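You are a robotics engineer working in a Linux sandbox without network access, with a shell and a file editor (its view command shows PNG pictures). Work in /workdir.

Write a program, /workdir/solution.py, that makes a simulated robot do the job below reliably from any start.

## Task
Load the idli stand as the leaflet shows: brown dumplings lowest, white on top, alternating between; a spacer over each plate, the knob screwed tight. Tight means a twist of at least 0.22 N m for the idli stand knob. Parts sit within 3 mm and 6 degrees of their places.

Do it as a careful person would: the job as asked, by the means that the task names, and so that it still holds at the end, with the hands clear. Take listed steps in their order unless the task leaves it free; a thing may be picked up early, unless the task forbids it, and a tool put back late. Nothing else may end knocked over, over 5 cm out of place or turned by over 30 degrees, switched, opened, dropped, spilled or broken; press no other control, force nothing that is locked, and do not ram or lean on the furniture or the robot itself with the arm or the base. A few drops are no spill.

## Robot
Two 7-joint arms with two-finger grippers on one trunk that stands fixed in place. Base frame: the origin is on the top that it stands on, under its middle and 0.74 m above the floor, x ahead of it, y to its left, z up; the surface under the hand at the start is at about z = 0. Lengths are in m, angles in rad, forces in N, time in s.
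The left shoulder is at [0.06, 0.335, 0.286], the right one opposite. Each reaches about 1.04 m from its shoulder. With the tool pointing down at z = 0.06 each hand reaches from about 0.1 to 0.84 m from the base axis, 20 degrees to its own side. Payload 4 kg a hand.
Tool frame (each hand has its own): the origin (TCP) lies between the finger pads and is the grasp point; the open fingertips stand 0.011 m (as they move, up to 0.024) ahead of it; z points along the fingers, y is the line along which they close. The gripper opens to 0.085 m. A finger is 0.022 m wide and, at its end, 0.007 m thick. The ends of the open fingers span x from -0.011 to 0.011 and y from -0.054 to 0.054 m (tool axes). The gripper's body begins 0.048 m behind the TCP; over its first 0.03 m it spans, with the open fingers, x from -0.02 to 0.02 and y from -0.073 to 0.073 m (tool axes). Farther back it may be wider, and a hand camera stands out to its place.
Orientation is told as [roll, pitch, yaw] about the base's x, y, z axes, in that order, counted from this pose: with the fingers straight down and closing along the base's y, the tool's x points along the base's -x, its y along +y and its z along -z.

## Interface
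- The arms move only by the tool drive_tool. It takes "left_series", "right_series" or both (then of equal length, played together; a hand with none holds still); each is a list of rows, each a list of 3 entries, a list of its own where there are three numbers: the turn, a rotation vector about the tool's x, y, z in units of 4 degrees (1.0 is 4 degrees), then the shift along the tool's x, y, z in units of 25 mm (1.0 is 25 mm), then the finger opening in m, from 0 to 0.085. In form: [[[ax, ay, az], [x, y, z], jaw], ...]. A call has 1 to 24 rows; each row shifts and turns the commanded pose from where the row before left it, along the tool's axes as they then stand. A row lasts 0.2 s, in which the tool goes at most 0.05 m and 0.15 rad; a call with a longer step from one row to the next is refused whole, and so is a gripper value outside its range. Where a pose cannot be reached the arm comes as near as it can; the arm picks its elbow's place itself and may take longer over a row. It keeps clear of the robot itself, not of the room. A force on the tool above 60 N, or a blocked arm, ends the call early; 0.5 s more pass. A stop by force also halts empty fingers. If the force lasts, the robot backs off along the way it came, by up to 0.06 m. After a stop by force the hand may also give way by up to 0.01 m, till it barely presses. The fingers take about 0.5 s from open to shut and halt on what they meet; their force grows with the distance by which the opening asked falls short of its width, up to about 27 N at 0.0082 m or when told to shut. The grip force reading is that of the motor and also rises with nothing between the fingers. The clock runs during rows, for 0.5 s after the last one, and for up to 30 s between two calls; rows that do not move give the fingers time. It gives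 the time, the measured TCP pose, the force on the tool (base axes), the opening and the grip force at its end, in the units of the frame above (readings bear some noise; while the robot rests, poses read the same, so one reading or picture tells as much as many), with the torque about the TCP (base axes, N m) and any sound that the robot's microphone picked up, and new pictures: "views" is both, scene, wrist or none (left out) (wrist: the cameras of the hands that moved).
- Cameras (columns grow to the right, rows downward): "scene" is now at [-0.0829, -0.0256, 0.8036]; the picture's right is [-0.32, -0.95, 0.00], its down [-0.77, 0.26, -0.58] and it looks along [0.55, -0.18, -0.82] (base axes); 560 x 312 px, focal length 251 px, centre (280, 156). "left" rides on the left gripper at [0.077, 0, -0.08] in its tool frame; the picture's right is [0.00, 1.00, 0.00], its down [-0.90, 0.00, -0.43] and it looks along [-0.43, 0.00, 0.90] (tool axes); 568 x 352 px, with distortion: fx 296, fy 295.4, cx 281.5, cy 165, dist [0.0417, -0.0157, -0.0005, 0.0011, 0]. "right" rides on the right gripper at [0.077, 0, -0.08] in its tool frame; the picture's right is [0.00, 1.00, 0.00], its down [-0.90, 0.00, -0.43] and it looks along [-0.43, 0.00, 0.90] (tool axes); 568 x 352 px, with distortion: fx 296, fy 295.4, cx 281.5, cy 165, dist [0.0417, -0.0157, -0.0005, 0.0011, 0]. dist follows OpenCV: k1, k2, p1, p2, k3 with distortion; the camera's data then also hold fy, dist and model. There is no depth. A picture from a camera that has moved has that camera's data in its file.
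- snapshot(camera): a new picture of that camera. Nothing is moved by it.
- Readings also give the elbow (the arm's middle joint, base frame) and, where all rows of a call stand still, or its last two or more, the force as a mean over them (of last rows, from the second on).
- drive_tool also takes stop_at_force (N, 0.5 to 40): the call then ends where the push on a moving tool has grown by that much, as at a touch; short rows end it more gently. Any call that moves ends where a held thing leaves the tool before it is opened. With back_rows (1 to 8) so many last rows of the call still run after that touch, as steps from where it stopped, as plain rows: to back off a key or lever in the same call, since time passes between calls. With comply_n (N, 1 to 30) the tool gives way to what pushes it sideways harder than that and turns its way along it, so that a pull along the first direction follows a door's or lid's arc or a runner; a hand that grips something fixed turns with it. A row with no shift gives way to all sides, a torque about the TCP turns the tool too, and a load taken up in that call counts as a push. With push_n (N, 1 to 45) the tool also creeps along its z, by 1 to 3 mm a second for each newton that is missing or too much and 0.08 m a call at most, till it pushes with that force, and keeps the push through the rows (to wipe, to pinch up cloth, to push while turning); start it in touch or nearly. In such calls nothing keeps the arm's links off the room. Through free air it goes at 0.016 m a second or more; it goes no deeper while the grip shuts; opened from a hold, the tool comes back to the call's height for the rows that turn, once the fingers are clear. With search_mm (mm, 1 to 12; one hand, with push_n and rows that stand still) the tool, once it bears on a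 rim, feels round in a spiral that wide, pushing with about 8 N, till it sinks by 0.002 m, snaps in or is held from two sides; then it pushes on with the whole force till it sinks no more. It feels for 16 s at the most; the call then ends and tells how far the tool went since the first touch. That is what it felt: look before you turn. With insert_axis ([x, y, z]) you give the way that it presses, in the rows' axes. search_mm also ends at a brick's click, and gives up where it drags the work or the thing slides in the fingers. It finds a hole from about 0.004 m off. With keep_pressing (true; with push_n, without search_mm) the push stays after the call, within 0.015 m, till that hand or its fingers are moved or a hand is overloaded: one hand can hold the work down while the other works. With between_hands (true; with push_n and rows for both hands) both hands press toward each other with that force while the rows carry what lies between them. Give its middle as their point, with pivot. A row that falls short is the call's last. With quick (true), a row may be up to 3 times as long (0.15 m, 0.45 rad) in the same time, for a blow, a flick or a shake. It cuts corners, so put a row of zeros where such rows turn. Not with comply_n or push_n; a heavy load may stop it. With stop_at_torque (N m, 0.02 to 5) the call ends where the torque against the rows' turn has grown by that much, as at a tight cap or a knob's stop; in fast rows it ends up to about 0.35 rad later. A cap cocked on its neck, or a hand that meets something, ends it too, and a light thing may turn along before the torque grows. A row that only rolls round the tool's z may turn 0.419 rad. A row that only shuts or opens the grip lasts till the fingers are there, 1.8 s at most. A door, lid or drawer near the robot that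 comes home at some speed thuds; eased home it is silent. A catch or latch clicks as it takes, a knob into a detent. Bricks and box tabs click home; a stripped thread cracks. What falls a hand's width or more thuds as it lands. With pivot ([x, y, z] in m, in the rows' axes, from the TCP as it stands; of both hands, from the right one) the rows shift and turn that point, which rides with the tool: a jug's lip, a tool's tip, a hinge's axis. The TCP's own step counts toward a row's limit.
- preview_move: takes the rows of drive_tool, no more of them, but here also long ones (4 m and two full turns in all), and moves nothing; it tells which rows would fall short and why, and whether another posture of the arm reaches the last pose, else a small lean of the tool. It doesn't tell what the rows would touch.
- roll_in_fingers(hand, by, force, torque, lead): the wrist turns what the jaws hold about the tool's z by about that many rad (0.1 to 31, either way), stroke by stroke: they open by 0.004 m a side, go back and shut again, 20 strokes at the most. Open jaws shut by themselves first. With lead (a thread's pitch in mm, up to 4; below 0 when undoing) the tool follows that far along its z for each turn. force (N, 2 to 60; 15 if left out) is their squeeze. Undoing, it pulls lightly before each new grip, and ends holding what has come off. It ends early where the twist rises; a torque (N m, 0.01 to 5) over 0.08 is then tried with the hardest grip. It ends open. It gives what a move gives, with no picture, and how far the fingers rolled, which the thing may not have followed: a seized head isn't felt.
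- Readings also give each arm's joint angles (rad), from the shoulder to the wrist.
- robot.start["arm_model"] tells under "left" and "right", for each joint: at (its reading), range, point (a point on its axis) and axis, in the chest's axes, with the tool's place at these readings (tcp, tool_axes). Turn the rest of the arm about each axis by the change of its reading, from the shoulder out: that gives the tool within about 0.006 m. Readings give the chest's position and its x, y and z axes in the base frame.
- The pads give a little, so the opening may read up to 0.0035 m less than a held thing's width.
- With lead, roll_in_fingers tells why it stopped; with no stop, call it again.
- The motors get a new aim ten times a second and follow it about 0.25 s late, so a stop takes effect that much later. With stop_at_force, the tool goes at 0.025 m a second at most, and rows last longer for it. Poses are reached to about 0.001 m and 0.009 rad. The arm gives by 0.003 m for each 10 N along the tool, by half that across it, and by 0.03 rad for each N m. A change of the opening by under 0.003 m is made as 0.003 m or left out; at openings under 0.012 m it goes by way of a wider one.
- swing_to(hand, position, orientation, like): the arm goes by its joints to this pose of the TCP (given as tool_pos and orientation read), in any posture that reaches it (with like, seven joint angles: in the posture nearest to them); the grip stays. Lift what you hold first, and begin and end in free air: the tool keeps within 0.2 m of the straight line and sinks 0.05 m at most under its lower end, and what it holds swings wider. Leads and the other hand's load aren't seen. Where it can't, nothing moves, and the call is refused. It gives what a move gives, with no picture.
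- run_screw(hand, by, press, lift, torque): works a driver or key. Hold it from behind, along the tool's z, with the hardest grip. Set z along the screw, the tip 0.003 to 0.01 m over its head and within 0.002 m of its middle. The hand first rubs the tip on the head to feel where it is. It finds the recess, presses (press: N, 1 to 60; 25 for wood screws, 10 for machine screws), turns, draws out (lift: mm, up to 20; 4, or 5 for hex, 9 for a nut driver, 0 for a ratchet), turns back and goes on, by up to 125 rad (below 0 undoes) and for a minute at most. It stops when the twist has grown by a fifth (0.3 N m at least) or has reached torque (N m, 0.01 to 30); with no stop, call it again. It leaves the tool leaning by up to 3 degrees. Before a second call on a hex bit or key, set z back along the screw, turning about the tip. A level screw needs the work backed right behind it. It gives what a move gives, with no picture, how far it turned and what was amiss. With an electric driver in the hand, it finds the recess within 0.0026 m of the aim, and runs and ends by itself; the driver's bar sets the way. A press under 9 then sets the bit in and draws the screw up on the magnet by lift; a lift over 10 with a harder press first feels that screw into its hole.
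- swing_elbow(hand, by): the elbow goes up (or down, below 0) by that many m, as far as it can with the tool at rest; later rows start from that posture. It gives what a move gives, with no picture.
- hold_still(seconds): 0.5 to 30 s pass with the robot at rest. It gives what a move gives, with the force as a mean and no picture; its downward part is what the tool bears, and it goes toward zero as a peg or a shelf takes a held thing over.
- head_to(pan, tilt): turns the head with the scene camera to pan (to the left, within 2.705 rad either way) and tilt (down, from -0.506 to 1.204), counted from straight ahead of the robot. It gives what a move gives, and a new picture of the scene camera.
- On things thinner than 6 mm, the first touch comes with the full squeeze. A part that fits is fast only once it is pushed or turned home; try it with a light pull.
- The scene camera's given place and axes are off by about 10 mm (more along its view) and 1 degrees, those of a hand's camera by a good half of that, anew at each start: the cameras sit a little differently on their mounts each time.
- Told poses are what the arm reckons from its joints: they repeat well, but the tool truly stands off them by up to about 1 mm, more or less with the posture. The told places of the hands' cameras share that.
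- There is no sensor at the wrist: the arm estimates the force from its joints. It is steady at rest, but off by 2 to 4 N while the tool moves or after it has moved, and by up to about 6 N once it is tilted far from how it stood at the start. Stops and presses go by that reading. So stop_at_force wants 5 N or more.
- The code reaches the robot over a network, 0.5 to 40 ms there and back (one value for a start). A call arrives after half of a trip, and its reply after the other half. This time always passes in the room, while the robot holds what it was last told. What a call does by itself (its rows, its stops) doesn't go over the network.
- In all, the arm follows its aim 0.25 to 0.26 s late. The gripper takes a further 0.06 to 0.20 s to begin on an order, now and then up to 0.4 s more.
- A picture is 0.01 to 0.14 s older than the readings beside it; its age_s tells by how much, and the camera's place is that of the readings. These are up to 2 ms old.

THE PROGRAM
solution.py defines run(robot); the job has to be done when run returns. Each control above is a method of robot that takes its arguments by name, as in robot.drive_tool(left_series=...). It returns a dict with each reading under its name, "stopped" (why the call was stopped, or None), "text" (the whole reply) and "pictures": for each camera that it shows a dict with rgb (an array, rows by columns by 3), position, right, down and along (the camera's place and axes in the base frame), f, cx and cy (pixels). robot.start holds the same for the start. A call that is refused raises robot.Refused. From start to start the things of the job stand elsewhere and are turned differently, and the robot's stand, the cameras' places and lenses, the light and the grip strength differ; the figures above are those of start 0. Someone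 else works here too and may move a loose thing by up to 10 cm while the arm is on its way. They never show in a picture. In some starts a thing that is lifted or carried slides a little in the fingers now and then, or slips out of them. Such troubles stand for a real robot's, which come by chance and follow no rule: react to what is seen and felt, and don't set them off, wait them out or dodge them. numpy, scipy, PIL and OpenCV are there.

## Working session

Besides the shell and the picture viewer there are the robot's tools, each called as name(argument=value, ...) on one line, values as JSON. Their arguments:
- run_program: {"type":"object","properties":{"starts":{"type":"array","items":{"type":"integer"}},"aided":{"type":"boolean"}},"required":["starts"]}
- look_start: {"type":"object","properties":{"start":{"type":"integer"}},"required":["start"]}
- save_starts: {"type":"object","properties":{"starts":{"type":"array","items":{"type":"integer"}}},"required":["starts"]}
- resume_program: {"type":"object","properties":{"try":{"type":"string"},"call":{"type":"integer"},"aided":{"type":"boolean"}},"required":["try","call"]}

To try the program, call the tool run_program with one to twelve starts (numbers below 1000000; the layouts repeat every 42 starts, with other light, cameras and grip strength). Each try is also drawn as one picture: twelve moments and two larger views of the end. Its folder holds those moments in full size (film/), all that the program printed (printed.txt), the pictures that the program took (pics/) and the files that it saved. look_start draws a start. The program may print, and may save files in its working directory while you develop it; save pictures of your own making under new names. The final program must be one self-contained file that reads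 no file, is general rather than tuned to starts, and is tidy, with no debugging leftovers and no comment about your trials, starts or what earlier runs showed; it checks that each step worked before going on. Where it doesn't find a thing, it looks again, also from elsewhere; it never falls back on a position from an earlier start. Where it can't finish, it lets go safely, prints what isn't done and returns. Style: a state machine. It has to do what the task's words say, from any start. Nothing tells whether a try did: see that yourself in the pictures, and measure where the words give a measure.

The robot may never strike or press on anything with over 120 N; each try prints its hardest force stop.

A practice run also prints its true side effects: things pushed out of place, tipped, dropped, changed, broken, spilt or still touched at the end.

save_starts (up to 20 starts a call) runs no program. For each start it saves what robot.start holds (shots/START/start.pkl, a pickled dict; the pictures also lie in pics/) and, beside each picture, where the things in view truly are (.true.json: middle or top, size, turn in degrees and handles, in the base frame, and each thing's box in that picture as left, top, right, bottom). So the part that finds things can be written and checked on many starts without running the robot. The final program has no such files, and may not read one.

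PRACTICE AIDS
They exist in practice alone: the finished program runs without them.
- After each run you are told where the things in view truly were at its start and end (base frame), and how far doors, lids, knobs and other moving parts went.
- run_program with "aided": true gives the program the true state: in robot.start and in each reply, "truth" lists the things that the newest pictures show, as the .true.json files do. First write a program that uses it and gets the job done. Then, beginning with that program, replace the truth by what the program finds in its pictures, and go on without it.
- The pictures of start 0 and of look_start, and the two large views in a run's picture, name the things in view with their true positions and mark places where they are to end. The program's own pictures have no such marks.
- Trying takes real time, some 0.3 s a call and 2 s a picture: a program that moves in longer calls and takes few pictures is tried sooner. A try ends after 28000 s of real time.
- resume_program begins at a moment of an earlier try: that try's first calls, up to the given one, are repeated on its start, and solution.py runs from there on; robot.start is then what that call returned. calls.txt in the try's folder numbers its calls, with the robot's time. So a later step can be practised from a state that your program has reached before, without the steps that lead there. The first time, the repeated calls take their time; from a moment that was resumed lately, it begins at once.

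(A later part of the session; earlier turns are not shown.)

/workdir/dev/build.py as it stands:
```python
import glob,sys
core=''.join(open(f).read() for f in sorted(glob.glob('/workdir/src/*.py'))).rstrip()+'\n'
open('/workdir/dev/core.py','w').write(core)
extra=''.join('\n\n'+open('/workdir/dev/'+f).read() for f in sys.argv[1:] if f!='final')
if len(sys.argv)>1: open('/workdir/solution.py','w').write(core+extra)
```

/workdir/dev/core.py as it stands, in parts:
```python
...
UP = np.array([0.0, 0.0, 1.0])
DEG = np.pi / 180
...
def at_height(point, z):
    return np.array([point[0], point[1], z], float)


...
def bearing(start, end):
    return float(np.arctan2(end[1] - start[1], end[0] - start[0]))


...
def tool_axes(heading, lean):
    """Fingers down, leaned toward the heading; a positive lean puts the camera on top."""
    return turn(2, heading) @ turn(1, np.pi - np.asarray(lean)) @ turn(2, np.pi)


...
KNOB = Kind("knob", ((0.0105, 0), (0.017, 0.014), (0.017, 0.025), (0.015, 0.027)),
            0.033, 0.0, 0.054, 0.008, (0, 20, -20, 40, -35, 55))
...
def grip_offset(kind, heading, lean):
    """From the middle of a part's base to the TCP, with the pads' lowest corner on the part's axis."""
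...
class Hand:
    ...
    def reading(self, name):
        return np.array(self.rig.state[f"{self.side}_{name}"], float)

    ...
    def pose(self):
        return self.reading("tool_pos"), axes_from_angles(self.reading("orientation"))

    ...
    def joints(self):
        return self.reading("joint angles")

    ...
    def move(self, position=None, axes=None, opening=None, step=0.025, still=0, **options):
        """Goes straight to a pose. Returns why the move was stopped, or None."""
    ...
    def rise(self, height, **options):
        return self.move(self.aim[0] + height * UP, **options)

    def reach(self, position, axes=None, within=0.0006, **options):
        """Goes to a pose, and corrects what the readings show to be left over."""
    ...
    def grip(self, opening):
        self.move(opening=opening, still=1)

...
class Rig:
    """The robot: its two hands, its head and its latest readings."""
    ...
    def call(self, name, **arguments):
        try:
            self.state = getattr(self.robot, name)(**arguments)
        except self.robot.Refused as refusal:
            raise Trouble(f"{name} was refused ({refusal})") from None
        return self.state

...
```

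resume_program(try="015_start22", call=233, aided=true)

```text
start 22: the program ran to its end; ended at 603 s after 255 calls; force stops 0; side effects: idli dumpling5 broken; idli knob is still touched; picture: runs/018_start22/film.png
truly, at the start (base frame, m): idli stand foot middle [0.441, 0.159, 0.081], turned 78.0 degrees; idli plate middle [0.745, 0.066, 0.013], turned -178.0 degrees; brass spacer middle [0.515, -0.029, 0.009], turned 19.0 degrees; ragi dumpling middle [0.406, -0.028, 0.021], turned -173.0 degrees; ragi dumpling middle [0.348, -0.104, 0.021], turned -136.0 degrees; ragi dumpling middle [0.289, -0.18, 0.021], turned -99.0 degrees; ragi dumpling middle [0.204, -0.054, 0.021], turned -62.0 degrees; idli plate middle [0.684, -0.146, 0.013], turned -159.0 degrees; brass spacer middle [0.593, 0.126, 0.009], turned -103.0 degrees; ragi dumpling middle [0.424, -0.163, 0.021], turned -25.0 degrees; rice dumpling middle [0.339, -0.036, 0.021], turned 12.0 degrees; ragi dumpling middle [0.28, -0.113, 0.021], turned 49.0 degrees; rice dumpling middle [0.221, -0.189, 0.021], turned 86.0 degrees; idli plate middle [1.002, -0.066, 0.013], turned 168.0 degrees; brass spacer middle [0.219, 0.102, 0.009], turned -108.0 degrees; rice dumpling middle [0.415, -0.095, 0.021], turned 123.0 degrees
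truly, at the end (base frame, m): idli stand foot middle [0.444, 0.162, 0.081], turned 82.0 degrees; idli plate middle [0.445, 0.162, 0.035], turned -177.0 degrees; ragi dumpling middle [0.406, -0.028, 0.021], turned -173.0 degrees; ragi dumpling middle [0.48, 0.132, 0.129], turned -125.0 degrees; ragi dumpling middle [0.41, 0.193, 0.129], turned -13.0 degrees; ragi dumpling middle [0.204, -0.054, 0.021], turned -62.0 degrees; idli plate middle [0.445, 0.162, 0.079], turned -133.0 degrees; ragi dumpling middle [0.424, -0.163, 0.021], turned -25.0 degrees; rice dumpling middle [0.413, 0.129, 0.129], turned 82.0 degrees; ragi dumpling middle [0.28, -0.113, 0.021], turned 49.0 degrees; rice dumpling middle [0.221, -0.189, 0.021], turned 86.0 degrees; idli plate middle [0.444, 0.162, 0.123], turned -87.0 degrees; brass spacer middle [0.444, 0.162, 0.145], turned -164.0 degrees; rice dumpling middle [0.476, 0.199, 0.129], turned -140.0 degrees; rice dumpling middle [0.356, -0.171, 0.021], turned 160.0 degrees; rice dumpling middle [0.271, -0.045, 0.021], turned -163.0 degrees
-3 161.7 161.8 163.2 162.9 163.1 163.0 163.0
-2 161.7 161.9 163.0 162.3 163.2 163.3 163.3
-1 163.2 162.1 162.3 162.5 163.4 163.4 163.4
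0 163.5 162.4 162.5 162.6 162.7 162.6 163.1
1 164.2 164.2 164.1 164.1 162.8 162.8 163.0
2 164.2 164.3 164.2 164.2 163.0 163.3 164.4
3 164.9 164.8 164.8 164.6 163.4 164.6 164.5
    [([0.444, 0.162], 82.0, 0)] 0.0353
```

```bash
cd /workdir/runs/018_start22; cat log.txt; ls film; python3 - <<'E'
import cv2
a=cv2.imread('00_end.png'); cv2.imwrite('/tmp/m.png',cv2.resize(a[120:330,170:390],None,fx=4,fy=4,interpolation=cv2.INTER_CUBIC))
E
```

```text
-3 -3 [ -2.8  -2.8 161.7] [-0.4 -0.5  0.9]
-2 -3 [ -3.3  -3.4 161.8] [ 1.2 -0.4 -0.2]
-1 -3 [ -1.3  -2.3 163.2] [-0.2 -0.7 -0.6]
0 -3 [  0.2  -3.4 162.9] [ 1.1 -1.6 -0.2]
1 -3 [  1.3  -2.8 163.1] [ 0.7 -0.2 -1.5]
2 -3 [  2.1  -2.9 163. ] [-0.4 -1.1 -0.2]
3 -3 [  3.2  -3.3 163. ] [-0.1 -0.5 -0.5]
-3 -2 [ -3.   -3.3 161.7] [-0.1 -3.7  0.8]
-2 -2 [ -2.7  -3.4 161.9] [ 0.6 -3.   0.2]
-1 -2 [ -1.2  -1.5 163. ] [ 0.7 -0.3 -0.3]
0 -2 [ -1.   -2.6 162.3] [-0.8 -2.  -0.1]
1 -2 [  0.6  -1.6 163.2] [-0.7 -0.8 -0.7]
2 -2 [  2.2  -2.7 163.3] [ 0.8 -1.8  0.1]
3 -2 [  2.8  -2.2 163.3] [ 0.  -2.1  0. ]
-3 -1 [ -3.1  -0.9 163.2] [-0.3 -1.3  0.3]
-2 -1 [ -1.6  -2.4 162.1] [-0.8 -3.4  0.5]
-1 -1 [ -1.9  -2.2 162.3] [-0.9 -3.9  0.6]
0 -1 [ -1.3  -2.  162.5] [-2.1 -3.6  0.1]
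1 -1 [  1.4  -1.6 163.4] [-0.3  0.   0. ]
2 -1 [  1.5  -0.8 163.4] [-0.5 -0.9 -0.6]
3 -1 [  3.   -0.5 163.4] [-0.8 -1.1  0.7]
-3 0 [ -2.8  -0.1 163.5] [-0.9 -1.3  0.5]
-2 0 [ -2.   -1.  162.4] [-0.5 -3.   0.1]
-1 0 [ -1.8  -0.8 162.5] [ 1.   0.  -0.1]
0 0 [ -1.2  -0.8 162.6] [ 0.1 -0.3  0.2]
1 0 [ -0.2  -1.  162.7] [-2.8 -3.2 -0.5]
2 0 [  1.2   0.  162.6] [-0.5 -1.1  0.1]
3 0 [  1.9  -0.3 163.1] [-0.2 -0.8  0.3]
-3 1 [ -2.6   0.9 164.2] [ 0.1 -1.8 -0.4]
-2 1 [ -2.3   0.9 164.2] [ 0.2 -1.2  0.7]
-1 1 [ -1.2   0.8 164.1] [ 0.4 -1.4  0.1]
0 1 [  0.1   0.7 164.1] [ 0.9 -1.   0.1]
1 1 [  1.2   0.4 162.8] [ 0.9 -1.7 -0.1]
2 1 [  1.5   0.5 162.8] [ 0.1 -0.9  0.4]
3 1 [  2.2   0.7 163. ] [-1.1 -1.1  0.2]
-3 2 [ -2.5   2.  164.2] [ 0.4 -1.4  0.4]
-2 2 [ -2.5   2.1 164.3] [ 0.4 -1.2  0.6]
-1 2 [ -0.6   1.7 164.2] [ 0.5 -1.2 -0.3]
0 2 [ -0.4   1.8 164.2] [-0.4 -0.2 -0.5]
1 2 [  1.7   1.4 163. ] [ 0.6 -1.  -0.7]
2 2 [  1.5   1.1 163.3] [-1.6 -3.5  0.5]
3 2 [  3.4   2.5 164.4] [ 1.2 -1.3 -0.2]
-3 3 [ -3.5   2.8 164.9] [-0.7 -0.9  0.6]
-2 3 [ -2.1   3.6 164.8] [-0.6 -0.9  0.1]
-1 3 [ -0.8   3.1 164.8] [ 0.7 -1.2  0.6]
0 3 [  0.6   3.5 164.6] [ 0.1 -0.4  0.3]
1 3 [  2.2   1.6 163.4] [ 2.2 -1.6 -2.7]
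2 3 [  2.2   3.6 164.6] [ 0.9 -1.7 -0.3]
3 3 [  2.4   3.1 164.5] [0.3 0.3 0. ]
00_367s.png
01_387s.png
02_409s.png
03_431s.png
04_454s.png
05_479s.png
06_479s.png
07_505s.png
08_533s.png
09_562s.png
10_592s.png
11_603s.png
```

View /tmp/m.png

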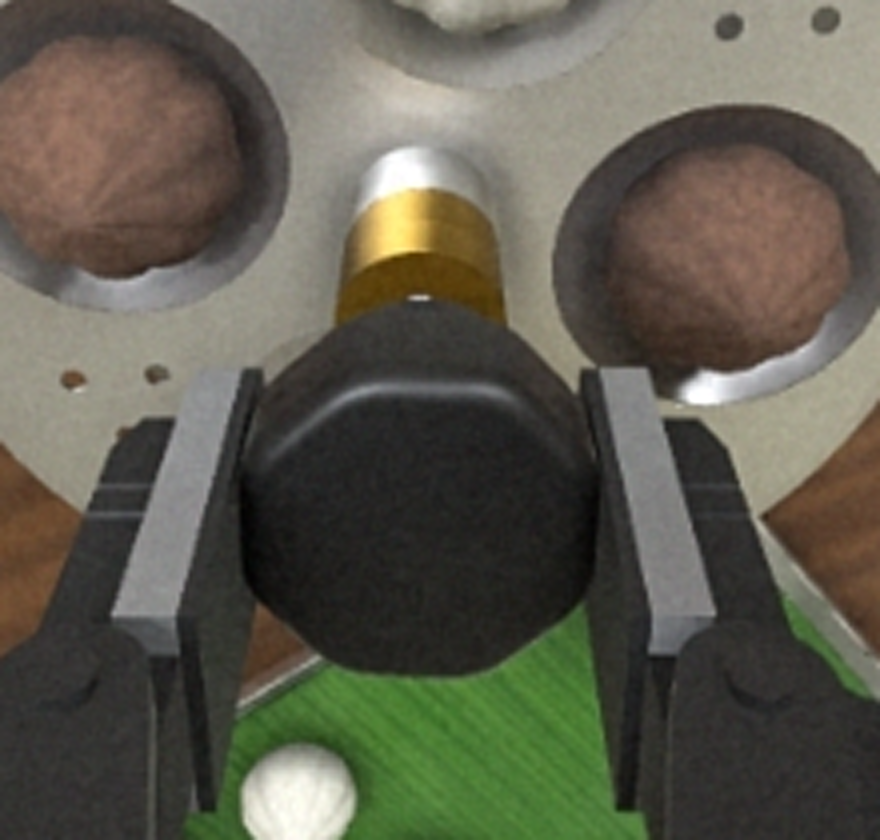

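```bash
cd /workdir; cat > dev/x1b.py <<'E'
import pickle
def run(robot):
    np.set_printoptions(precision=4,suppress=True)
    rig=Rig(robot); H=rig.hands['right']; n=[0]; H.opening=0.0; off=grip_offset(KNOB,0.,0.); pics={}
    def rep(tag): st=rig.state; print(f'{tag:6s}',H.pose[0][:2],'z %.4f'%(H.pose[0][2]-off[2]),'F',H.reading('ft_force'),'Tz',H.reading('wrist_torque')[2],'w',H.width,'q7',H.joints[6],[l[:60] for l in st['text'].split('\n') if not l.startswith(('left_','right_','chest','head','t:','right joints'))] or '')
    def snap(tag,cam='right'):
        r=robot.snapshot(camera=cam); cv2.imwrite(f'{n[0]:02d}_{tag}.png',r['pictures'][cam]['rgb'][:,:,::-1])
        pics[f'{n[0]:02d}_{tag}']=dict(pic=r['pictures'][cam],pose=H.pose,width=H.width,truth=r.get('truth'),side=cam); pickle.dump(pics,open('pics.pkl','wb')); n[0]+=1
        print('   ',[(t['centre'][:2],t['yaw'],t['tilt']) for t in r['truth'] if 'foot' in t['name'] or 'knob' in t['name']],[t['yaw'] for t in r['truth'] if 'plate' in t['name']])
    def roll(by,step=0.35,**kw):
        m=int(np.ceil(abs(by)/step)); rig.call('drive_tool',right_series=[[[0,0,by/m/(4*DEG)],[0,0,0],H.opening]]*m,**kw); H.aim=H.pose
    def plumb(): return tool_axes(bearing([0,0],H.pose[1][:,0]),0.)
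    S=np.array([0.441,0.159,0]); T=np.array([0.60,0.03,0]); R=plumb()
    snap('off')
    H.rise(0.03); H.move(at_height(T,0.19)+off,R); H.move(T+0.01*UP+off); H.rise(-0.012,step=0.003,stop_at_force=6); rep('down')
    H.grip(0.054); H.reach(T+off); snap('table'); roll(np.pi/2); H.reach(T+off,plumb()); snap('table90'); H.grip(0); rep('grip'); H.grip(0.054); roll(-np.pi/2); H.reach(T+off,plumb()); H.grip(0); rep('grip')
    H.rise(0.19); snap('held'); H.move(at_height(S,0.19)+off)
    sg=H.arm.sign[6]
    roll(-(H.joints[6]*sg+2.85)); H.reach(at_height(S,0.167)+off,plumb(),within=0.0004); rep('back'); snap('over')
    H.rise(-0.01,step=0.003,stop_at_force=6); rep('touch')
    for i in range(7):
        z0=H.pose[0][2]
        for j in range(2): roll(2.8,push_n=5,stop_at_torque=0.3); rep('turn')
        snap('s')
        if H.pose[0][2]-off[2]<0.1546 or rig.state['stopped'] or (i==0 and z0-H.pose[0][2]<0.0006): break
        p=H.pose[0]; H.grip(0.05); roll(-5.5); H.reach(p,plumb()); H.grip(0); rep('regrip')
E
python3 dev/build.py x1b.py
```

```text
(no output)
```

resume_program(try="015_start22", call=233, aided=true)

```text
start 22: the program ran to its end; ended at 538 s after 84 calls; force stops 0; side effects: idli dumpling5 broken; idli knob is still touched; picture: runs/019_start22/film.png
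truly, at the start (base frame, m): idli stand foot middle [0.441, 0.159, 0.081], turned 78.0 degrees; idli plate middle [0.745, 0.066, 0.013], turned -178.0 degrees; brass spacer middle [0.515, -0.029, 0.009], turned 19.0 degrees; ragi dumpling middle [0.406, -0.028, 0.021], turned -173.0 degrees; ragi dumpling middle [0.348, -0.104, 0.021], turned -136.0 degrees; ragi dumpling middle [0.289, -0.18, 0.021], turned -99.0 degrees; ragi dumpling middle [0.204, -0.054, 0.021], turned -62.0 degrees; idli plate middle [0.684, -0.146, 0.013], turned -159.0 degrees; brass spacer middle [0.593, 0.126, 0.009], turned -103.0 degrees; ragi dumpling middle [0.424, -0.163, 0.021], turned -25.0 degrees; rice dumpling middle [0.339, -0.036, 0.021], turned 12.0 degrees; ragi dumpling middle [0.28, -0.113, 0.021], turned 49.0 degrees; rice dumpling middle [0.221, -0.189, 0.021], turned 86.0 degrees; idli plate middle [1.002, -0.066, 0.013], turned 168.0 degrees; brass spacer middle [0.219, 0.102, 0.009], turned -108.0 degrees; rice dumpling middle [0.415, -0.095, 0.021], turned 123.0 degrees
truly, at the end (base frame, m): idli stand foot middle [0.437, 0.162, 0.081], turned 42.0 degrees; idli plate middle [0.437, 0.162, 0.035], turned 142.0 degrees; ragi dumpling middle [0.406, -0.028, 0.021], turned -173.0 degrees; ragi dumpling middle [0.446, 0.115, 0.128], turned -168.0 degrees; ragi dumpling middle [0.431, 0.209, 0.128], turned -52.0 degrees; ragi dumpling middle [0.204, -0.054, 0.021], turned -62.0 degrees; idli plate middle [0.438, 0.163, 0.079], turned -174.0 degrees; ragi dumpling middle [0.424, -0.163, 0.021], turned -25.0 degrees; rice dumpling middle [0.39, 0.158, 0.128], turned 41.0 degrees; ragi dumpling middle [0.28, -0.113, 0.021], turned 49.0 degrees; rice dumpling middle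 [0.221, -0.189, 0.021], turned 86.0 degrees; idli plate middle [0.438, 0.163, 0.123], turned -127.0 degrees; brass spacer middle [0.437, 0.163, 0.145], turned 160.0 degrees; rice dumpling middle [0.482, 0.17, 0.128], turned 179.0 degrees; rice dumpling middle [0.356, -0.171, 0.021], turned 160.0 degrees; rice dumpling middle [0.271, -0.045, 0.021], turned -163.0 degrees
.0000 F [ 0.  -1.1 -1. ] Tz 0.01 w 0.0357 q7 -0.639 
grip   [0.6001 0.0304] z 0.0001 F [ 0.3 -1.  -0.5] Tz 0.08 w 0.0353 q7 0.438 
    [([0.441, 0.159], 83.0, 0)] [-176.0, -132.0, -85.0]
back   [0.4406 0.1588] z 0.1670 F [-0.4 -0.3 -1.3] Tz 0.05 w 0.0353 q7 2.44 
    [([0.441, 0.159], 83.0, 0)] [-176.0, -132.0, -85.0]
touch  [0.4403 0.1591] z 0.1616 F [-0.6 -0.4 -0.3] Tz 0.09 w 0.0353 q7 2.438 ['stopped in row 4 (right hand): the force on the tool changed']
turn   [0.4409 0.1595] z 0.1608 F [-1.3 -2.4  5.2] Tz 0.0 w 0.0353 q7 -0.141 
turn   [0.4407 0.1592] z 0.1602 F [-3.3 -3.   5.2] Tz 0.02 w 0.0353 q7 -2.67 
    [([0.441, 0.159], 83.0, 0)] [-176.0, -132.0, -85.0]
regrip [0.4409 0.1591] z 0.1608 F [-0.1  0.9 -0.7] Tz 0.14 w 0.0357 q7 2.332 
turn   [0.4407 0.1591] z 0.1600 F [-0.1 -1.7  4.8] Tz 0.09 w 0.0357 q7 -0.255 
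turn   [0.4407 0.1592] z 0.1595 F [-0.7 -0.7  4.2] Tz 0.15 w 0.0357 q7 -2.779 
    [([0.441, 0.159], 83.0, 0)] [-176.0, -132.0, -85.0]
regrip [0.4408 0.1592] z 0.1588 F [ 0.7 -1.8 -0.2] Tz 0.12 w 0.0353 q7 2.218 
turn   [0.4405 0.1592] z 0.1581 F [-1.1 -2.3  3.5] Tz 0.18 w 0.0353 q7 -0.375 
turn   [0.4409 0.1597] z 0.1576 F [-2.6 -2.9  6.4] Tz 0.0 w 0.0353 q7 -2.901 
    [([0.441, 0.159], 83.0, 0)] [-176.0, -132.0, -85.0]
regrip [0.4413 0.1594] z 0.1578 F [ 0.6 -2.1  0.2] Tz 0.04 w 0.0357 q7 2.135 
turn   [0.4405 0.1593] z 0.1573 F [ 1.3 -2.7  3.7] Tz 0.07 w 0.0357 q7 -0.449 
turn   [0.4409 0.1602] z 0.1569 F [-0.9 -2.6  3.5] Tz 0.19 w 0.0357 q7 -2.971 
    [([0.441, 0.159], 83.0, 0)] [-176.0, -132.0, -85.0]
regrip [0.4411 0.1595] z 0.1575 F [ 0.7 -2.7 -0.9] Tz 0.09 w 0.0357 q7 2.026 
turn   [0.4407 0.1596] z 0.1570 F [-2.8 -4.2  5.3] Tz 0.05 w 0.0357 q7 -0.552 
turn   [0.4412 0.1602] z 0.1566 F [-0.9 -2.9  6.4] Tz 0.17 w 0.0357 q7 -3.077 
    [([0.441, 0.159], 83.0, 0)] [-176.0, -132.0, -85.0]
regrip [0.4409 0.1599] z 0.1568 F [-0.8 -3.4 -0.9] Tz 0.04 w 0.0357 q7 1.916 
turn   [0.4412 0.1603] z 0.1563 F [-0.7 -4.8  4.2] Tz 0.08 w 0.0357 q7 -0.667 
turn   [0.4409 0.1604] z 0.1557 F [-1.1 -2.9  5.1] Tz 0.12 w 0.0357 q7 -3.079 
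    [([0.441, 0.16], 83.0, 0)] [-176.0, -132.0, -85.0]
regrip [0.4416 0.1602] z 0.1564 F [ 2.2  0.3 -0.7] Tz 0.03 w 0.0357 q7 1.862 
turn   [0.4407 0.1602] z 0.1559 F [-2.2 -4.5  6.1] Tz 0.23 w 0.0357 q7 -0.703 
turn   [0.4376 0.1634] z 0.1552 F [-4.4  1.1  7.4] Tz 0.1 w 0.0357 q7 -3.081 
    [([0.437, 0.162], 42.0, 0)] [142.0, -174.0, -127.0]
regrip [0.4377 0.1629] z 0.1559 F [ 1.6 -2.2  2. ] Tz 0.09 w 0.0357 q7 1.74
```

```bash
cd /workdir; tail -12 runs/019_start22/calls.txt; cat > dev/x1b.py <<'E'
def run(robot):
    np.set_printoptions(precision=4,suppress=True)
    rig=Rig(robot); H=rig.hands['right']; n=[0]; H.opening=0.0; off=grip_offset(KNOB,0.,0.); pics={}
    def rep(tag):
        st=rig.state; r=robot.snapshot(camera='right')
        print(f'{tag:3s}','z %.4f'%(H.pose[0][2]-off[2]),'Fz',H.reading('ft_force')[2],'Tz',H.reading('wrist_torque')[2],'w',H.width,'q7',H.joints[6],[t['yaw'] for t in r['truth'] if 'foot' in t['name'] or 'plate' in t['name']],[l[:40] for l in st['text'].split('\n') if not l.startswith(('left_','right_','chest','head','t:','right joints'))] or '')
    def roll(by,step=0.35,**kw):
        m=int(np.ceil(abs(by)/step)); rig.call('drive_tool',right_series=[[[0,0,by/m/(4*DEG)],[0,0,0],H.opening]]*m+[[[0,0,0],[0,0,0],0]]*2,**kw); H.aim=H.pose
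    rep('0')
    roll(1.3,step=0.2,push_n=25,keep_pressing=True); rep('a')
    for i in range(14):
        roll(0.1,step=0.05,push_n=25,keep_pressing=True); rep('t')
E
python3 dev/build.py x1b.py
```

```text
306 510.4 s drive_tool
307 516.1 s drive_tool
308 516.9 s drive_tool
309 517.6 s drive_tool
310 518.9 s drive_tool
311 523.6 s drive_tool
312 529.5 s drive_tool
313 529.5 s snapshot
314 531.0 s drive_tool
315 536.6 s drive_tool
316 537.3 s drive_tool
317 538.5 s drive_tool
```

resume_program(try="019_start22", call=311, aided=true)

```text
start 22: the program ran to its end; ended at 550 s after 31 calls; force stops 0; side effects: idli dumpling5 broken; idli knob is still touched; picture: runs/020_start22/film.png
truly, at the start (base frame, m): idli stand foot middle [0.441, 0.159, 0.081], turned 78.0 degrees; idli plate middle [0.745, 0.066, 0.013], turned -178.0 degrees; brass spacer middle [0.515, -0.029, 0.009], turned 19.0 degrees; ragi dumpling middle [0.406, -0.028, 0.021], turned -173.0 degrees; ragi dumpling middle [0.348, -0.104, 0.021], turned -136.0 degrees; ragi dumpling middle [0.289, -0.18, 0.021], turned -99.0 degrees; ragi dumpling middle [0.204, -0.054, 0.021], turned -62.0 degrees; idli plate middle [0.684, -0.146, 0.013], turned -159.0 degrees; brass spacer middle [0.593, 0.126, 0.009], turned -103.0 degrees; ragi dumpling middle [0.424, -0.163, 0.021], turned -25.0 degrees; rice dumpling middle [0.339, -0.036, 0.021], turned 12.0 degrees; ragi dumpling middle [0.28, -0.113, 0.021], turned 49.0 degrees; rice dumpling middle [0.221, -0.189, 0.021], turned 86.0 degrees; idli plate middle [1.002, -0.066, 0.013], turned 168.0 degrees; brass spacer middle [0.219, 0.102, 0.009], turned -108.0 degrees; rice dumpling middle [0.415, -0.095,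 0.021], turned 123.0 degrees
truly, at the end (base frame, m): idli stand foot middle [0.442, 0.161, 0.081], turned 83.0 degrees; idli plate middle [0.442, 0.161, 0.035], turned -177.0 degrees; ragi dumpling middle [0.406, -0.028, 0.021], turned -173.0 degrees; ragi dumpling middle [0.479, 0.13, 0.129], turned -127.0 degrees; ragi dumpling middle [0.406, 0.192, 0.129], turned -11.0 degrees; ragi dumpling middle [0.204, -0.054, 0.021], turned -62.0 degrees; idli plate middle [0.442, 0.162, 0.079], turned -133.0 degrees; ragi dumpling middle [0.424, -0.163, 0.021], turned -25.0 degrees; rice dumpling middle [0.409, 0.127, 0.129], turned 82.0 degrees; ragi dumpling middle [0.28, -0.113, 0.021], turned 49.0 degrees; rice dumpling middle [0.221, -0.189, 0.021], turned 86.0 degrees; idli plate middle [0.442, 0.162, 0.123], turned -86.0 degrees; brass spacer middle [0.442, 0.161, 0.145], turned -159.0 degrees; rice dumpling middle [0.471, 0.196, 0.128], turned -140.0 degrees; rice dumpling middle [0.356, -0.171, 0.021], turned 160.0 degrees; rice dumpling middle [0.271, -0.045, 0.021], turned -163.0 degrees
0   z 0.1544 Fz 5.2 Tz 0.1 w 0.0357 q7 -0.716 [83.0, -177.0, -133.0, -86.0] 
a   z 0.1540 Fz 24.9 Tz 0.13 w 0.0357 q7 -1.885 [83.0, -177.0, -133.0, -86.0] 
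t   z 0.1539 Fz 24.4 Tz 0.01 w 0.0357 q7 -1.967 [83.0, -177.0, -133.0, -86.0] 
t   z 0.1539 Fz 25.1 Tz 0.1 w 0.0357 q7 -2.059 [83.0, -177.0, -133.0, -86.0] 
t   z 0.1539 Fz 24.0 Tz 0.08 w 0.0357 q7 -2.149 [83.0, -177.0, -133.0, -86.0] 
t   z 0.1539 Fz 25.3 Tz 0.1 w 0.0357 q7 -2.236 [83.0, -177.0, -133.0, -86.0] 
t   z 0.1539 Fz 25.1 Tz 0.08 w 0.0357 q7 -2.327 [83.0, -177.0, -133.0, -86.0] 
t   z 0.1539 Fz 25.1 Tz 0.08 w 0.0357 q7 -2.416 [83.0, -177.0, -133.0, -86.0] 
t   z 0.1538 Fz 25.5 Tz 0.05 w 0.0357 q7 -2.51 [83.0, -177.0, -133.0, -86.0] 
t   z 0.1538 Fz 25.0 Tz 0.05 w 0.0353 q7 -2.592 [83.0, -177.0, -133.0, -86.0] 
t   z 0.1538 Fz 23.6 Tz 0.12 w 0.0353 q7 -2.686 [83.0, -177.0, -133.0, -86.0] 
t   z 0.1537 Fz 24.9 Tz 0.12 w 0.0353 q7 -2.773 [83.0, -177.0, -133.0, -86.0] 
t   z 0.1537 Fz 25.3 Tz 0.01 w 0.0353 q7 -2.869 [83.0, -177.0, -133.0, -86.0] 
t   z 0.1537 Fz 24.0 Tz 0.11 w 0.0353 q7 -2.957 [83.0, -177.0, -133.0, -86.0] 
t   z 0.1536 Fz 24.7 Tz 0.1 w 0.0353 q7 -3.046 [83.0, -177.0, -133.0, -86.0] 
t   z 0.1535 Fz 25.8 Tz 0.05 w 0.0353 q7 -3.084 [83.0, -177.0, -133.0, -86.0]
```

```bash
cd /workdir; tail -3 runs/020_start22/calls.txt; cat > dev/x1b.py <<'E'
def run(robot):
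    np.set_printoptions(precision=4,suppress=True)
    rig=Rig(robot); H=rig.hands['right']; n=[0]; H.opening=0.0; off=grip_offset(KNOB,0.,0.); pics={}
    def rep(tag):
        st=rig.state; r=robot.snapshot(camera='right')
        print(f'{tag:3s}','z %.4f'%(H.pose[0][2]-off[2]),'Fz',H.reading('ft_force')[2],'Tz',H.reading('wrist_torque')[2],'w',H.width,'q7',H.joints[6],[t['yaw'] for t in r['truth'] if 'foot' in t['name'] or 'plate' in t['name']],[l[:40] for l in st['text'].split('\n') if not l.startswith(('left_','right_','chest','head','t:','right joints'))] or '')
    def roll(by,step=0.35,**kw):
        m=int(np.ceil(abs(by)/step)); rig.call('drive_tool',right_series=[[[0,0,by/m/(4*DEG)],[0,0,0],H.opening]]*m+[[[0,0,0],[0,0,0],H.opening]]*2,**kw); H.aim=H.pose
    def plumb(): return tool_axes(bearing([0,0],H.pose[1][:,0]),0.)
    p=H.pose[0]; H.grip(0.05); roll(-7*np.pi/4); H.reach(p,plumb()); H.grip(0); rep('0')
    for i in range(22):
        roll(0.1,step=0.05,push_n=25,keep_pressing=True); rep('t')
E
python3 dev/build.py x1b.py
```

```text
340 548.9 s snapshot
341 550.2 s drive_tool
342 550.2 s snapshot
```

resume_program(try="020_start22", call=341, aided=true)

```text
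start 22: the program ran to its end; ended at 590 s after 49 calls; force stops 0; side effects: idli dumpling5 broken; idli knob is still touched; picture: runs/021_start22/film.png
truly, at the start (base frame, m): idli stand foot middle [0.441, 0.159, 0.081], turned 78.0 degrees; idli plate middle [0.745, 0.066, 0.013], turned -178.0 degrees; brass spacer middle [0.515, -0.029, 0.009], turned 19.0 degrees; ragi dumpling middle [0.406, -0.028, 0.021], turned -173.0 degrees; ragi dumpling middle [0.348, -0.104, 0.021], turned -136.0 degrees; ragi dumpling middle [0.289, -0.18, 0.021], turned -99.0 degrees; ragi dumpling middle [0.204, -0.054, 0.021], turned -62.0 degrees; idli plate middle [0.684, -0.146, 0.013], turned -159.0 degrees; brass spacer middle [0.593, 0.126, 0.009], turned -103.0 degrees; ragi dumpling middle [0.424, -0.163, 0.021], turned -25.0 degrees; rice dumpling middle [0.339, -0.036, 0.021], turned 12.0 degrees; ragi dumpling middle [0.28, -0.113, 0.021], turned 49.0 degrees; rice dumpling middle [0.221, -0.189, 0.021], turned 86.0 degrees; idli plate middle [1.002, -0.066, 0.013], turned 168.0 degrees; brass spacer middle [0.219, 0.102, 0.009], turned -108.0 degrees; rice dumpling middle [0.415, -0.095, 0.021], turned 123.0 degrees
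truly, at the end (base frame, m): idli stand foot middle [0.442, 0.162, 0.081], turned 83.0 degrees; idli plate middle [0.442, 0.162, 0.035], turned -177.0 degrees; ragi dumpling middle [0.406, -0.028, 0.021], turned -173.0 degrees; ragi dumpling middle [0.48, 0.131, 0.129], turned -127.0 degrees; ragi dumpling middle [0.407, 0.193, 0.129], turned -11.0 degrees; ragi dumpling middle [0.204, -0.054, 0.021], turned -62.0 degrees; idli plate middle [0.442, 0.163, 0.079], turned -133.0 degrees; ragi dumpling middle [0.424, -0.163, 0.021], turned -25.0 degrees; rice dumpling middle [0.409, 0.128, 0.129], turned 82.0 degrees; ragi dumpling middle [0.28, -0.113, 0.021], turned 49.0 degrees; rice dumpling middle [0.221, -0.189, 0.021], turned 86.0 degrees; idli plate middle [0.442, 0.163, 0.123], turned -86.0 degrees; brass spacer middle [0.442, 0.163, 0.145], turned -159.0 degrees; rice dumpling middle [0.471, 0.197, 0.128], turned -140.0 degrees; rice dumpling middle [0.356, -0.171, 0.021], turned 160.0 degrees; rice dumpling middle [0.271, -0.045, 0.021], turned -163.0 degrees
0   z 0.1538 Fz 0.1 Tz 0.09 w 0.0357 q7 1.869 [83.0, -177.0, -133.0, -86.0] 
t   z 0.1537 Fz 25.0 Tz 0.17 w 0.0357 q7 1.768 [83.0, -177.0, -133.0, -86.0] 
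t   z 0.1537 Fz 24.7 Tz 0.16 w 0.0357 q7 1.681 [83.0, -177.0, -133.0, -86.0] 
t   z 0.1537 Fz 24.4 Tz 0.11 w 0.0357 q7 1.583 [83.0, -177.0, -133.0, -86.0] 
t   z 0.1536 Fz 25.9 Tz 0.22 w 0.0357 q7 1.491 [83.0, -177.0, -133.0, -86.0] 
t   z 0.1536 Fz 24.0 Tz 0.15 w 0.0357 q7 1.395 [83.0, -177.0, -133.0, -86.0] 
t   z 0.1535 Fz 25.8 Tz 0.09 w 0.0357 q7 1.307 [83.0, -177.0, -133.0, -86.0] 
t   z 0.1535 Fz 24.5 Tz 0.23 w 0.0357 q7 1.211 [83.0, -177.0, -133.0, -86.0] 
t   z 0.1534 Fz 24.3 Tz 0.11 w 0.0357 q7 1.117 [83.0, -177.0, -133.0, -86.0] 
t   z 0.1534 Fz 24.2 Tz 0.13 w 0.0357 q7 1.026 [83.0, -177.0, -133.0, -86.0] 
t   z 0.1536 Fz 24.9 Tz 0.05 w 0.0357 q7 0.935 [83.0, -177.0, -133.0, -86.0] 
t   z 0.1535 Fz 24.2 Tz 0.06 w 0.0357 q7 0.838 [83.0, -177.0, -133.0, -86.0] 
t   z 0.1535 Fz 24.1 Tz 0.16 w 0.0357 q7 0.75 [83.0, -177.0, -133.0, -86.0] 
t   z 0.1535 Fz 24.0 Tz 0.17 w 0.0357 q7 0.654 [83.0, -177.0, -133.0, -86.0] 
t   z 0.1534 Fz 25.3 Tz 0.11 w 0.0357 q7 0.564 [83.0, -177.0, -133.0, -86.0] 
t   z 0.1534 Fz 24.2 Tz 0.14 w 0.0357 q7 0.475 [83.0, -177.0, -133.0, -86.0] 
t   z 0.1533 Fz 23.9 Tz 0.12 w 0.0357 q7 0.382 [83.0, -177.0, -133.0, -86.0] 
t   z 0.1533 Fz 25.0 Tz 0.17 w 0.0357 q7 0.295 [83.0, -177.0, -133.0, -86.0] 
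t   z 0.1532 Fz 24.7 Tz 0.19 w 0.0357 q7 0.202 [83.0, -177.0, -133.0, -86.0] 
t   z 0.1532 Fz 24.4 Tz 0.13 w 0.0357 q7 0.11 [83.0, -177.0, -133.0, -86.0] 
t   z 0.1532 Fz 25.4 Tz 0.12 w 0.0357 q7 0.019 [83.0, -177.0, -133.0, -86.0] 
t   z 0.1530 Fz 24.8 Tz 0.13 w 0.0357 q7 -0.068 [83.0, -177.0, -133.0, -86.0] 
t   z 0.1530 Fz 25.8 Tz 0.13 w 0.0357 q7 -0.164 [83.0, -177.0, -133.0, -86.0]
```

```bash
cd /workdir; tail -3 runs/021_start22/calls.txt; cat > dev/x1b.py <<'E'
def run(robot):
    np.set_printoptions(precision=4,suppress=True)
    rig=Rig(robot); H=rig.hands['right']; n=[0]; H.opening=0.0; off=grip_offset(KNOB,0.,0.); pics={}
    def rep(tag):
        st=rig.state; r=robot.snapshot(camera='right'); cv2.imwrite(f'{n[0]:02d}.png',r['pictures']['right']['rgb'][:,:,::-1]); n[0]+=1
        print(f'{tag:3s}','z %.4f'%(H.pose[0][2]-off[2]),'Fz',H.reading('ft_force')[2],'Tz',H.reading('wrist_torque')[2],'w',H.width,'q7',H.joints[6],[t['yaw'] for t in r['truth'] if 'foot' in t['name'] or 'plate' in t['name']],[l[:40] for l in st['text'].split('\n') if not l.startswith(('left_','right_','chest','head','t:','right joints'))] or '')
    def roll(by,step=0.35,**kw):
        m=int(np.ceil(abs(by)/step)); rig.call('drive_tool',right_series=[[[0,0,by/m/(4*DEG)],[0,0,0],H.opening]]*m+[[[0,0,0],[0,0,0],H.opening]]*2,**kw); H.aim=H.pose
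    def plumb(): return tool_axes(bearing([0,0],H.pose[1][:,0]),0.)
    for i in range(14):
        roll(0.2,step=0.1,push_n=25,keep_pressing=True); rep('t')
E
python3 dev/build.py x1b.py
```

```text
388 588.5 s snapshot
389 589.8 s drive_tool
390 589.8 s snapshot
```

resume_program(try="021_start22", call=389, aided=true)

```text
start 22: the program ran to its end; ended at 609 s after 28 calls; force stops 0; side effects: idli dumpling5 broken; idli knob is still touched; picture: runs/022_start22/film.png
truly, at the start (base frame, m): idli stand foot middle [0.441, 0.159, 0.081], turned 78.0 degrees; idli plate middle [0.745, 0.066, 0.013], turned -178.0 degrees; brass spacer middle [0.515, -0.029, 0.009], turned 19.0 degrees; ragi dumpling middle [0.406, -0.028, 0.021], turned -173.0 degrees; ragi dumpling middle [0.348, -0.104, 0.021], turned -136.0 degrees; ragi dumpling middle [0.289, -0.18, 0.021], turned -99.0 degrees; ragi dumpling middle [0.204, -0.054, 0.021], turned -62.0 degrees; idli plate middle [0.684, -0.146, 0.013], turned -159.0 degrees; brass spacer middle [0.593, 0.126, 0.009], turned -103.0 degrees; ragi dumpling middle [0.424, -0.163, 0.021], turned -25.0 degrees; rice dumpling middle [0.339, -0.036, 0.021], turned 12.0 degrees; ragi dumpling middle [0.28, -0.113, 0.021], turned 49.0 degrees; rice dumpling middle [0.221, -0.189, 0.021], turned 86.0 degrees; idli plate middle [1.002, -0.066, 0.013], turned 168.0 degrees; brass spacer middle [0.219, 0.102, 0.009], turned -108.0 degrees; rice dumpling middle [0.415, -0.095, 0.021], turned 123.0 degrees
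truly, at the end (base frame, m): idli stand foot middle [0.443, 0.163, 0.081], turned 82.0 degrees; idli plate middle [0.443, 0.163, 0.035], turned -177.0 degrees; ragi dumpling middle [0.406, -0.028, 0.021], turned -173.0 degrees; ragi dumpling middle [0.479, 0.131, 0.128], turned -128.0 degrees; ragi dumpling middle [0.408, 0.195, 0.128], turned -12.0 degrees; ragi dumpling middle [0.204, -0.054, 0.021], turned -62.0 degrees; idli plate middle [0.443, 0.163, 0.079], turned -133.0 degrees; ragi dumpling middle [0.424, -0.163, 0.021], turned -25.0 degrees; rice dumpling middle [0.409, 0.129, 0.128], turned 81.0 degrees; ragi dumpling middle [0.28, -0.113, 0.021], turned 49.0 degrees; rice dumpling middle [0.221, -0.189, 0.021], turned 86.0 degrees; idli plate middle [0.443, 0.163, 0.123], turned -87.0 degrees; brass spacer middle [0.443, 0.163, 0.145], turned -161.0 degrees; rice dumpling middle [0.472, 0.197, 0.128], turned -141.0 degrees; rice dumpling middle [0.356, -0.171, 0.021], turned 160.0 degrees; rice dumpling middle [0.271, -0.045, 0.021], turned -163.0 degrees
t   z 0.1530 Fz 24.5 Tz -0.02 w 0.0357 q7 -0.339 [83.0, -177.0, -133.0, -86.0] 
t   z 0.1529 Fz 24.7 Tz 0.05 w 0.0357 q7 -0.522 [83.0, -177.0, -133.0, -86.0] 
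t   z 0.1528 Fz 24.7 Tz 0.02 w 0.0357 q7 -0.705 [83.0, -177.0, -133.0, -86.0] 
t   z 0.1527 Fz 24.8 Tz 0.12 w 0.0357 q7 -0.885 [83.0, -177.0, -133.0, -86.0] 
t   z 0.1526 Fz 24.6 Tz 0.13 w 0.0357 q7 -1.063 [83.0, -177.0, -133.0, -86.0] 
t   z 0.1524 Fz 24.9 Tz 0.13 w 0.0357 q7 -1.243 [83.0, -177.0, -133.0, -86.0] 
t   z 0.1523 Fz 24.9 Tz 0.13 w 0.0357 q7 -1.421 [83.0, -177.0, -133.0, -86.0] 
t   z 0.1522 Fz 23.8 Tz 0.09 w 0.0357 q7 -1.6 [83.0, -177.0, -133.0, -86.0] 
t   z 0.1522 Fz 25.4 Tz 0.09 w 0.0357 q7 -1.78 [83.0, -177.0, -133.0, -86.0] 
t   z 0.1521 Fz 25.1 Tz 0.06 w 0.0357 q7 -1.957 [83.0, -177.0, -133.0, -87.0] 
t   z 0.1521 Fz 23.7 Tz 0.21 w 0.0357 q7 -2.133 [83.0, -177.0, -133.0, -87.0] 
t   z 0.1520 Fz 24.9 Tz 0.32 w 0.0357 q7 -2.316 [82.0, -177.0, -133.0, -87.0] 
t   z 0.1519 Fz 24.2 Tz 0.29 w 0.0357 q7 -2.492 [82.0, -177.0, -133.0, -87.0] 
t   z 0.1519 Fz 24.6 Tz 0.35 w 0.0357 q7 -2.667 [82.0, -177.0, -133.0, -87.0]
```

```bash
cd /workdir; tail -2 runs/022_start22/calls.txt; cat > dev/x1b.py <<'E'
def run(robot):
    np.set_printoptions(precision=4,suppress=True)
    rig=Rig(robot); H=rig.hands['right']; n=[0]; H.opening=0.0; off=grip_offset(KNOB,0.,0.); pics={}
    def rep(tag):
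        st=rig.state; r=robot.snapshot(camera='right'); cv2.imwrite(f'{n[0]:02d}.png',r['pictures']['right']['rgb'][:,:,::-1]); n[0]+=1
        T=[float(H.reading('wrist_torque')[2])]
        for k in range(3): rig.call('hold_still',seconds=0.5); T.append(float(H.reading('wrist_torque')[2]))
        print(f'{tag:3s}','z %.4f'%(H.pose[0][2]-off[2]),'Fz',H.reading('ft_force')[2],'Tz',T,'w',H.width,'q7',H.joints[6],[t['yaw'] for t in r['truth'] if 'foot' in t['name'] or 'plate' in t['name']][::3],[l[:40] for l in st['text'].split('\n') if not l.startswith(('left_','right_','chest','head','t:','right joints'))] or '')
    def roll(by,step=0.35,**kw):
        m=int(np.ceil(abs(by)/step)); rig.call('drive_tool',right_series=[[[0,0,by/m/(4*DEG)],[0,0,0],H.opening]]*m+[[[0,0,0],[0,0,0],H.opening]]*2,**kw); H.aim=H.pose
    def plumb(): return tool_axes(bearing([0,0],H.pose[1][:,0]),0.)
    rep('0'); p=H.pose[0]; H.grip(0.05); rep('op'); roll(-np.pi); H.reach(p,plumb()); rep('bk'); H.grip(0); rep('0')
    for i in range(14):
        roll(0.15,step=0.075,push_n=25,keep_pressing=True); rep('t')
E
python3 dev/build.py x1b.py
```

```text
416 609.0 s drive_tool
417 609.1 s snapshot
```

resume_program(try="022_start22", call=417, aided=true)

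```text
start 22: the program ran to its end; ended at 691 s after 90 calls; force stops 0; side effects: idli dumpling5 broken; idli knob is still touched; picture: runs/023_start22/film.png
truly, at the start (base frame, m): idli stand foot middle [0.441, 0.159, 0.081], turned 78.0 degrees; idli plate middle [0.745, 0.066, 0.013], turned -178.0 degrees; brass spacer middle [0.515, -0.029, 0.009], turned 19.0 degrees; ragi dumpling middle [0.406, -0.028, 0.021], turned -173.0 degrees; ragi dumpling middle [0.348, -0.104, 0.021], turned -136.0 degrees; ragi dumpling middle [0.289, -0.18, 0.021], turned -99.0 degrees; ragi dumpling middle [0.204, -0.054, 0.021], turned -62.0 degrees; idli plate middle [0.684, -0.146, 0.013], turned -159.0 degrees; brass spacer middle [0.593, 0.126, 0.009], turned -103.0 degrees; ragi dumpling middle [0.424, -0.163, 0.021], turned -25.0 degrees; rice dumpling middle [0.339, -0.036, 0.021], turned 12.0 degrees; ragi dumpling middle [0.28, -0.113, 0.021], turned 49.0 degrees; rice dumpling middle [0.221, -0.189, 0.021], turned 86.0 degrees; idli plate middle [1.002, -0.066, 0.013], turned 168.0 degrees; brass spacer middle [0.219, 0.102, 0.009], turned -108.0 degrees; rice dumpling middle [0.415, -0.095, 0.021], turned 123.0 degrees
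truly, at the end (base frame, m): idli stand foot middle [0.444, 0.167, 0.081], turned 68.0 degrees; idli plate middle [0.444, 0.167, 0.035], turned 168.0 degrees; ragi dumpling middle [0.406, -0.028, 0.021], turned -173.0 degrees; ragi dumpling middle [0.471, 0.127, 0.128], turned -144.0 degrees; ragi dumpling middle [0.419, 0.207, 0.128], turned -28.0 degrees; ragi dumpling middle [0.204, -0.054, 0.021], turned -62.0 degrees; idli plate middle [0.444, 0.168, 0.079], turned -149.0 degrees; ragi dumpling middle [0.424, -0.163, 0.021], turned -25.0 degrees; rice dumpling middle [0.402, 0.144, 0.128], turned 65.0 degrees; ragi dumpling middle [0.28, -0.113, 0.021], turned 49.0 degrees; rice dumpling middle [0.221, -0.189, 0.021], turned 86.0 degrees; idli plate middle [0.444, 0.168, 0.123], turned -103.0 degrees; brass spacer middle [0.444, 0.168, 0.145], turned -177.0 degrees; rice dumpling middle [0.482, 0.192, 0.128], turned -157.0 degrees; rice dumpling middle [0.356, -0.171, 0.021], turned 160.0 degrees; rice dumpling middle [0.271, -0.045, 0.021], turned -163.0 degrees
0   z 0.1517 Fz 24.5 Tz [0.33, 0.24, 0.18, 0.14] w 0.0357 q7 -2.674 [82.0, -87.0] ['taken']
op  z 0.1318 Fz -0.7 Tz [0.21, 0.21, 0.2, 0.2] w 0.0504 q7 -2.677 [82.0, -87.0] 
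bk  z 0.1515 Fz -0.2 Tz [0.02, -0.01, 0.0, 0.0] w 0.0504 q7 0.021 [82.0, -87.0] 
0   z 0.1519 Fz 0.4 Tz [0.0, -0.01, 0.01, 0.0] w 0.0357 q7 0.021 [82.0, -87.0] 
t   z 0.1518 Fz 24.3 Tz [0.42, 0.33, 0.27, 0.24] w 0.0357 q7 -0.126 [76.0, -93.0] 
t   z 0.1515 Fz 24.4 Tz [0.41, 0.3, 0.24, 0.2] w 0.0357 q7 -0.262 [76.0, -93.0] 
t   z 0.1501 Fz 24.1 Tz [0.47, 0.35, 0.28, 0.25] w 0.0357 q7 -0.401 [76.0, -93.0] 
t   z 0.1498 Fz 24.8 Tz [0.6, 0.46, 0.37, 0.3] w 0.0357 q7 -0.538 [76.0, -94.0] 
t   z 0.1489 Fz 24.8 Tz [0.56, 0.41, 0.32, 0.32] w 0.0353 q7 -0.681 [76.0, -94.0] 
t   z 0.1475 Fz 24.6 Tz [0.56, 0.43, 0.35, 0.3] w 0.0357 q7 -0.815 [76.0, -94.0] 
t   z 0.1459 Fz 23.6 Tz [0.75, 0.58, 0.51, 0.43] w 0.0353 q7 -0.949 [76.0, -95.0] 
t   z 0.1445 Fz 24.2 Tz [0.68, 0.47, 0.38, 0.3] w 0.0357 q7 -1.091 [76.0, -95.0] 
t   z 0.1429 Fz 24.2 Tz [0.5, 0.44, 0.34, 0.31] w 0.0353 q7 -1.227 [75.0, -95.0] 
t   z 0.1416 Fz 23.7 Tz [0.63, 0.48, 0.39, 0.31] w 0.0353 q7 -1.36 [75.0, -96.0] 
t   z 0.1401 Fz 25.0 Tz [0.53, 0.4, 0.31, 0.29] w 0.0357 q7 -1.494 [74.0, -96.0] 
t   z 0.1385 Fz 23.3 Tz [0.63, 0.47, 0.39, 0.33] w 0.0353 q7 -1.632 [74.0, -97.0] 
t   z 0.1380 Fz 24.9 Tz [0.62, 0.5, 0.37, 0.31] w 0.0353 q7 -1.772 [69.0, -103.0] 
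t   z 0.1365 Fz 23.3 Tz [0.51, 0.38, 0.29, 0.24] w 0.0353 q7 -1.901 [68.0, -103.0]
```

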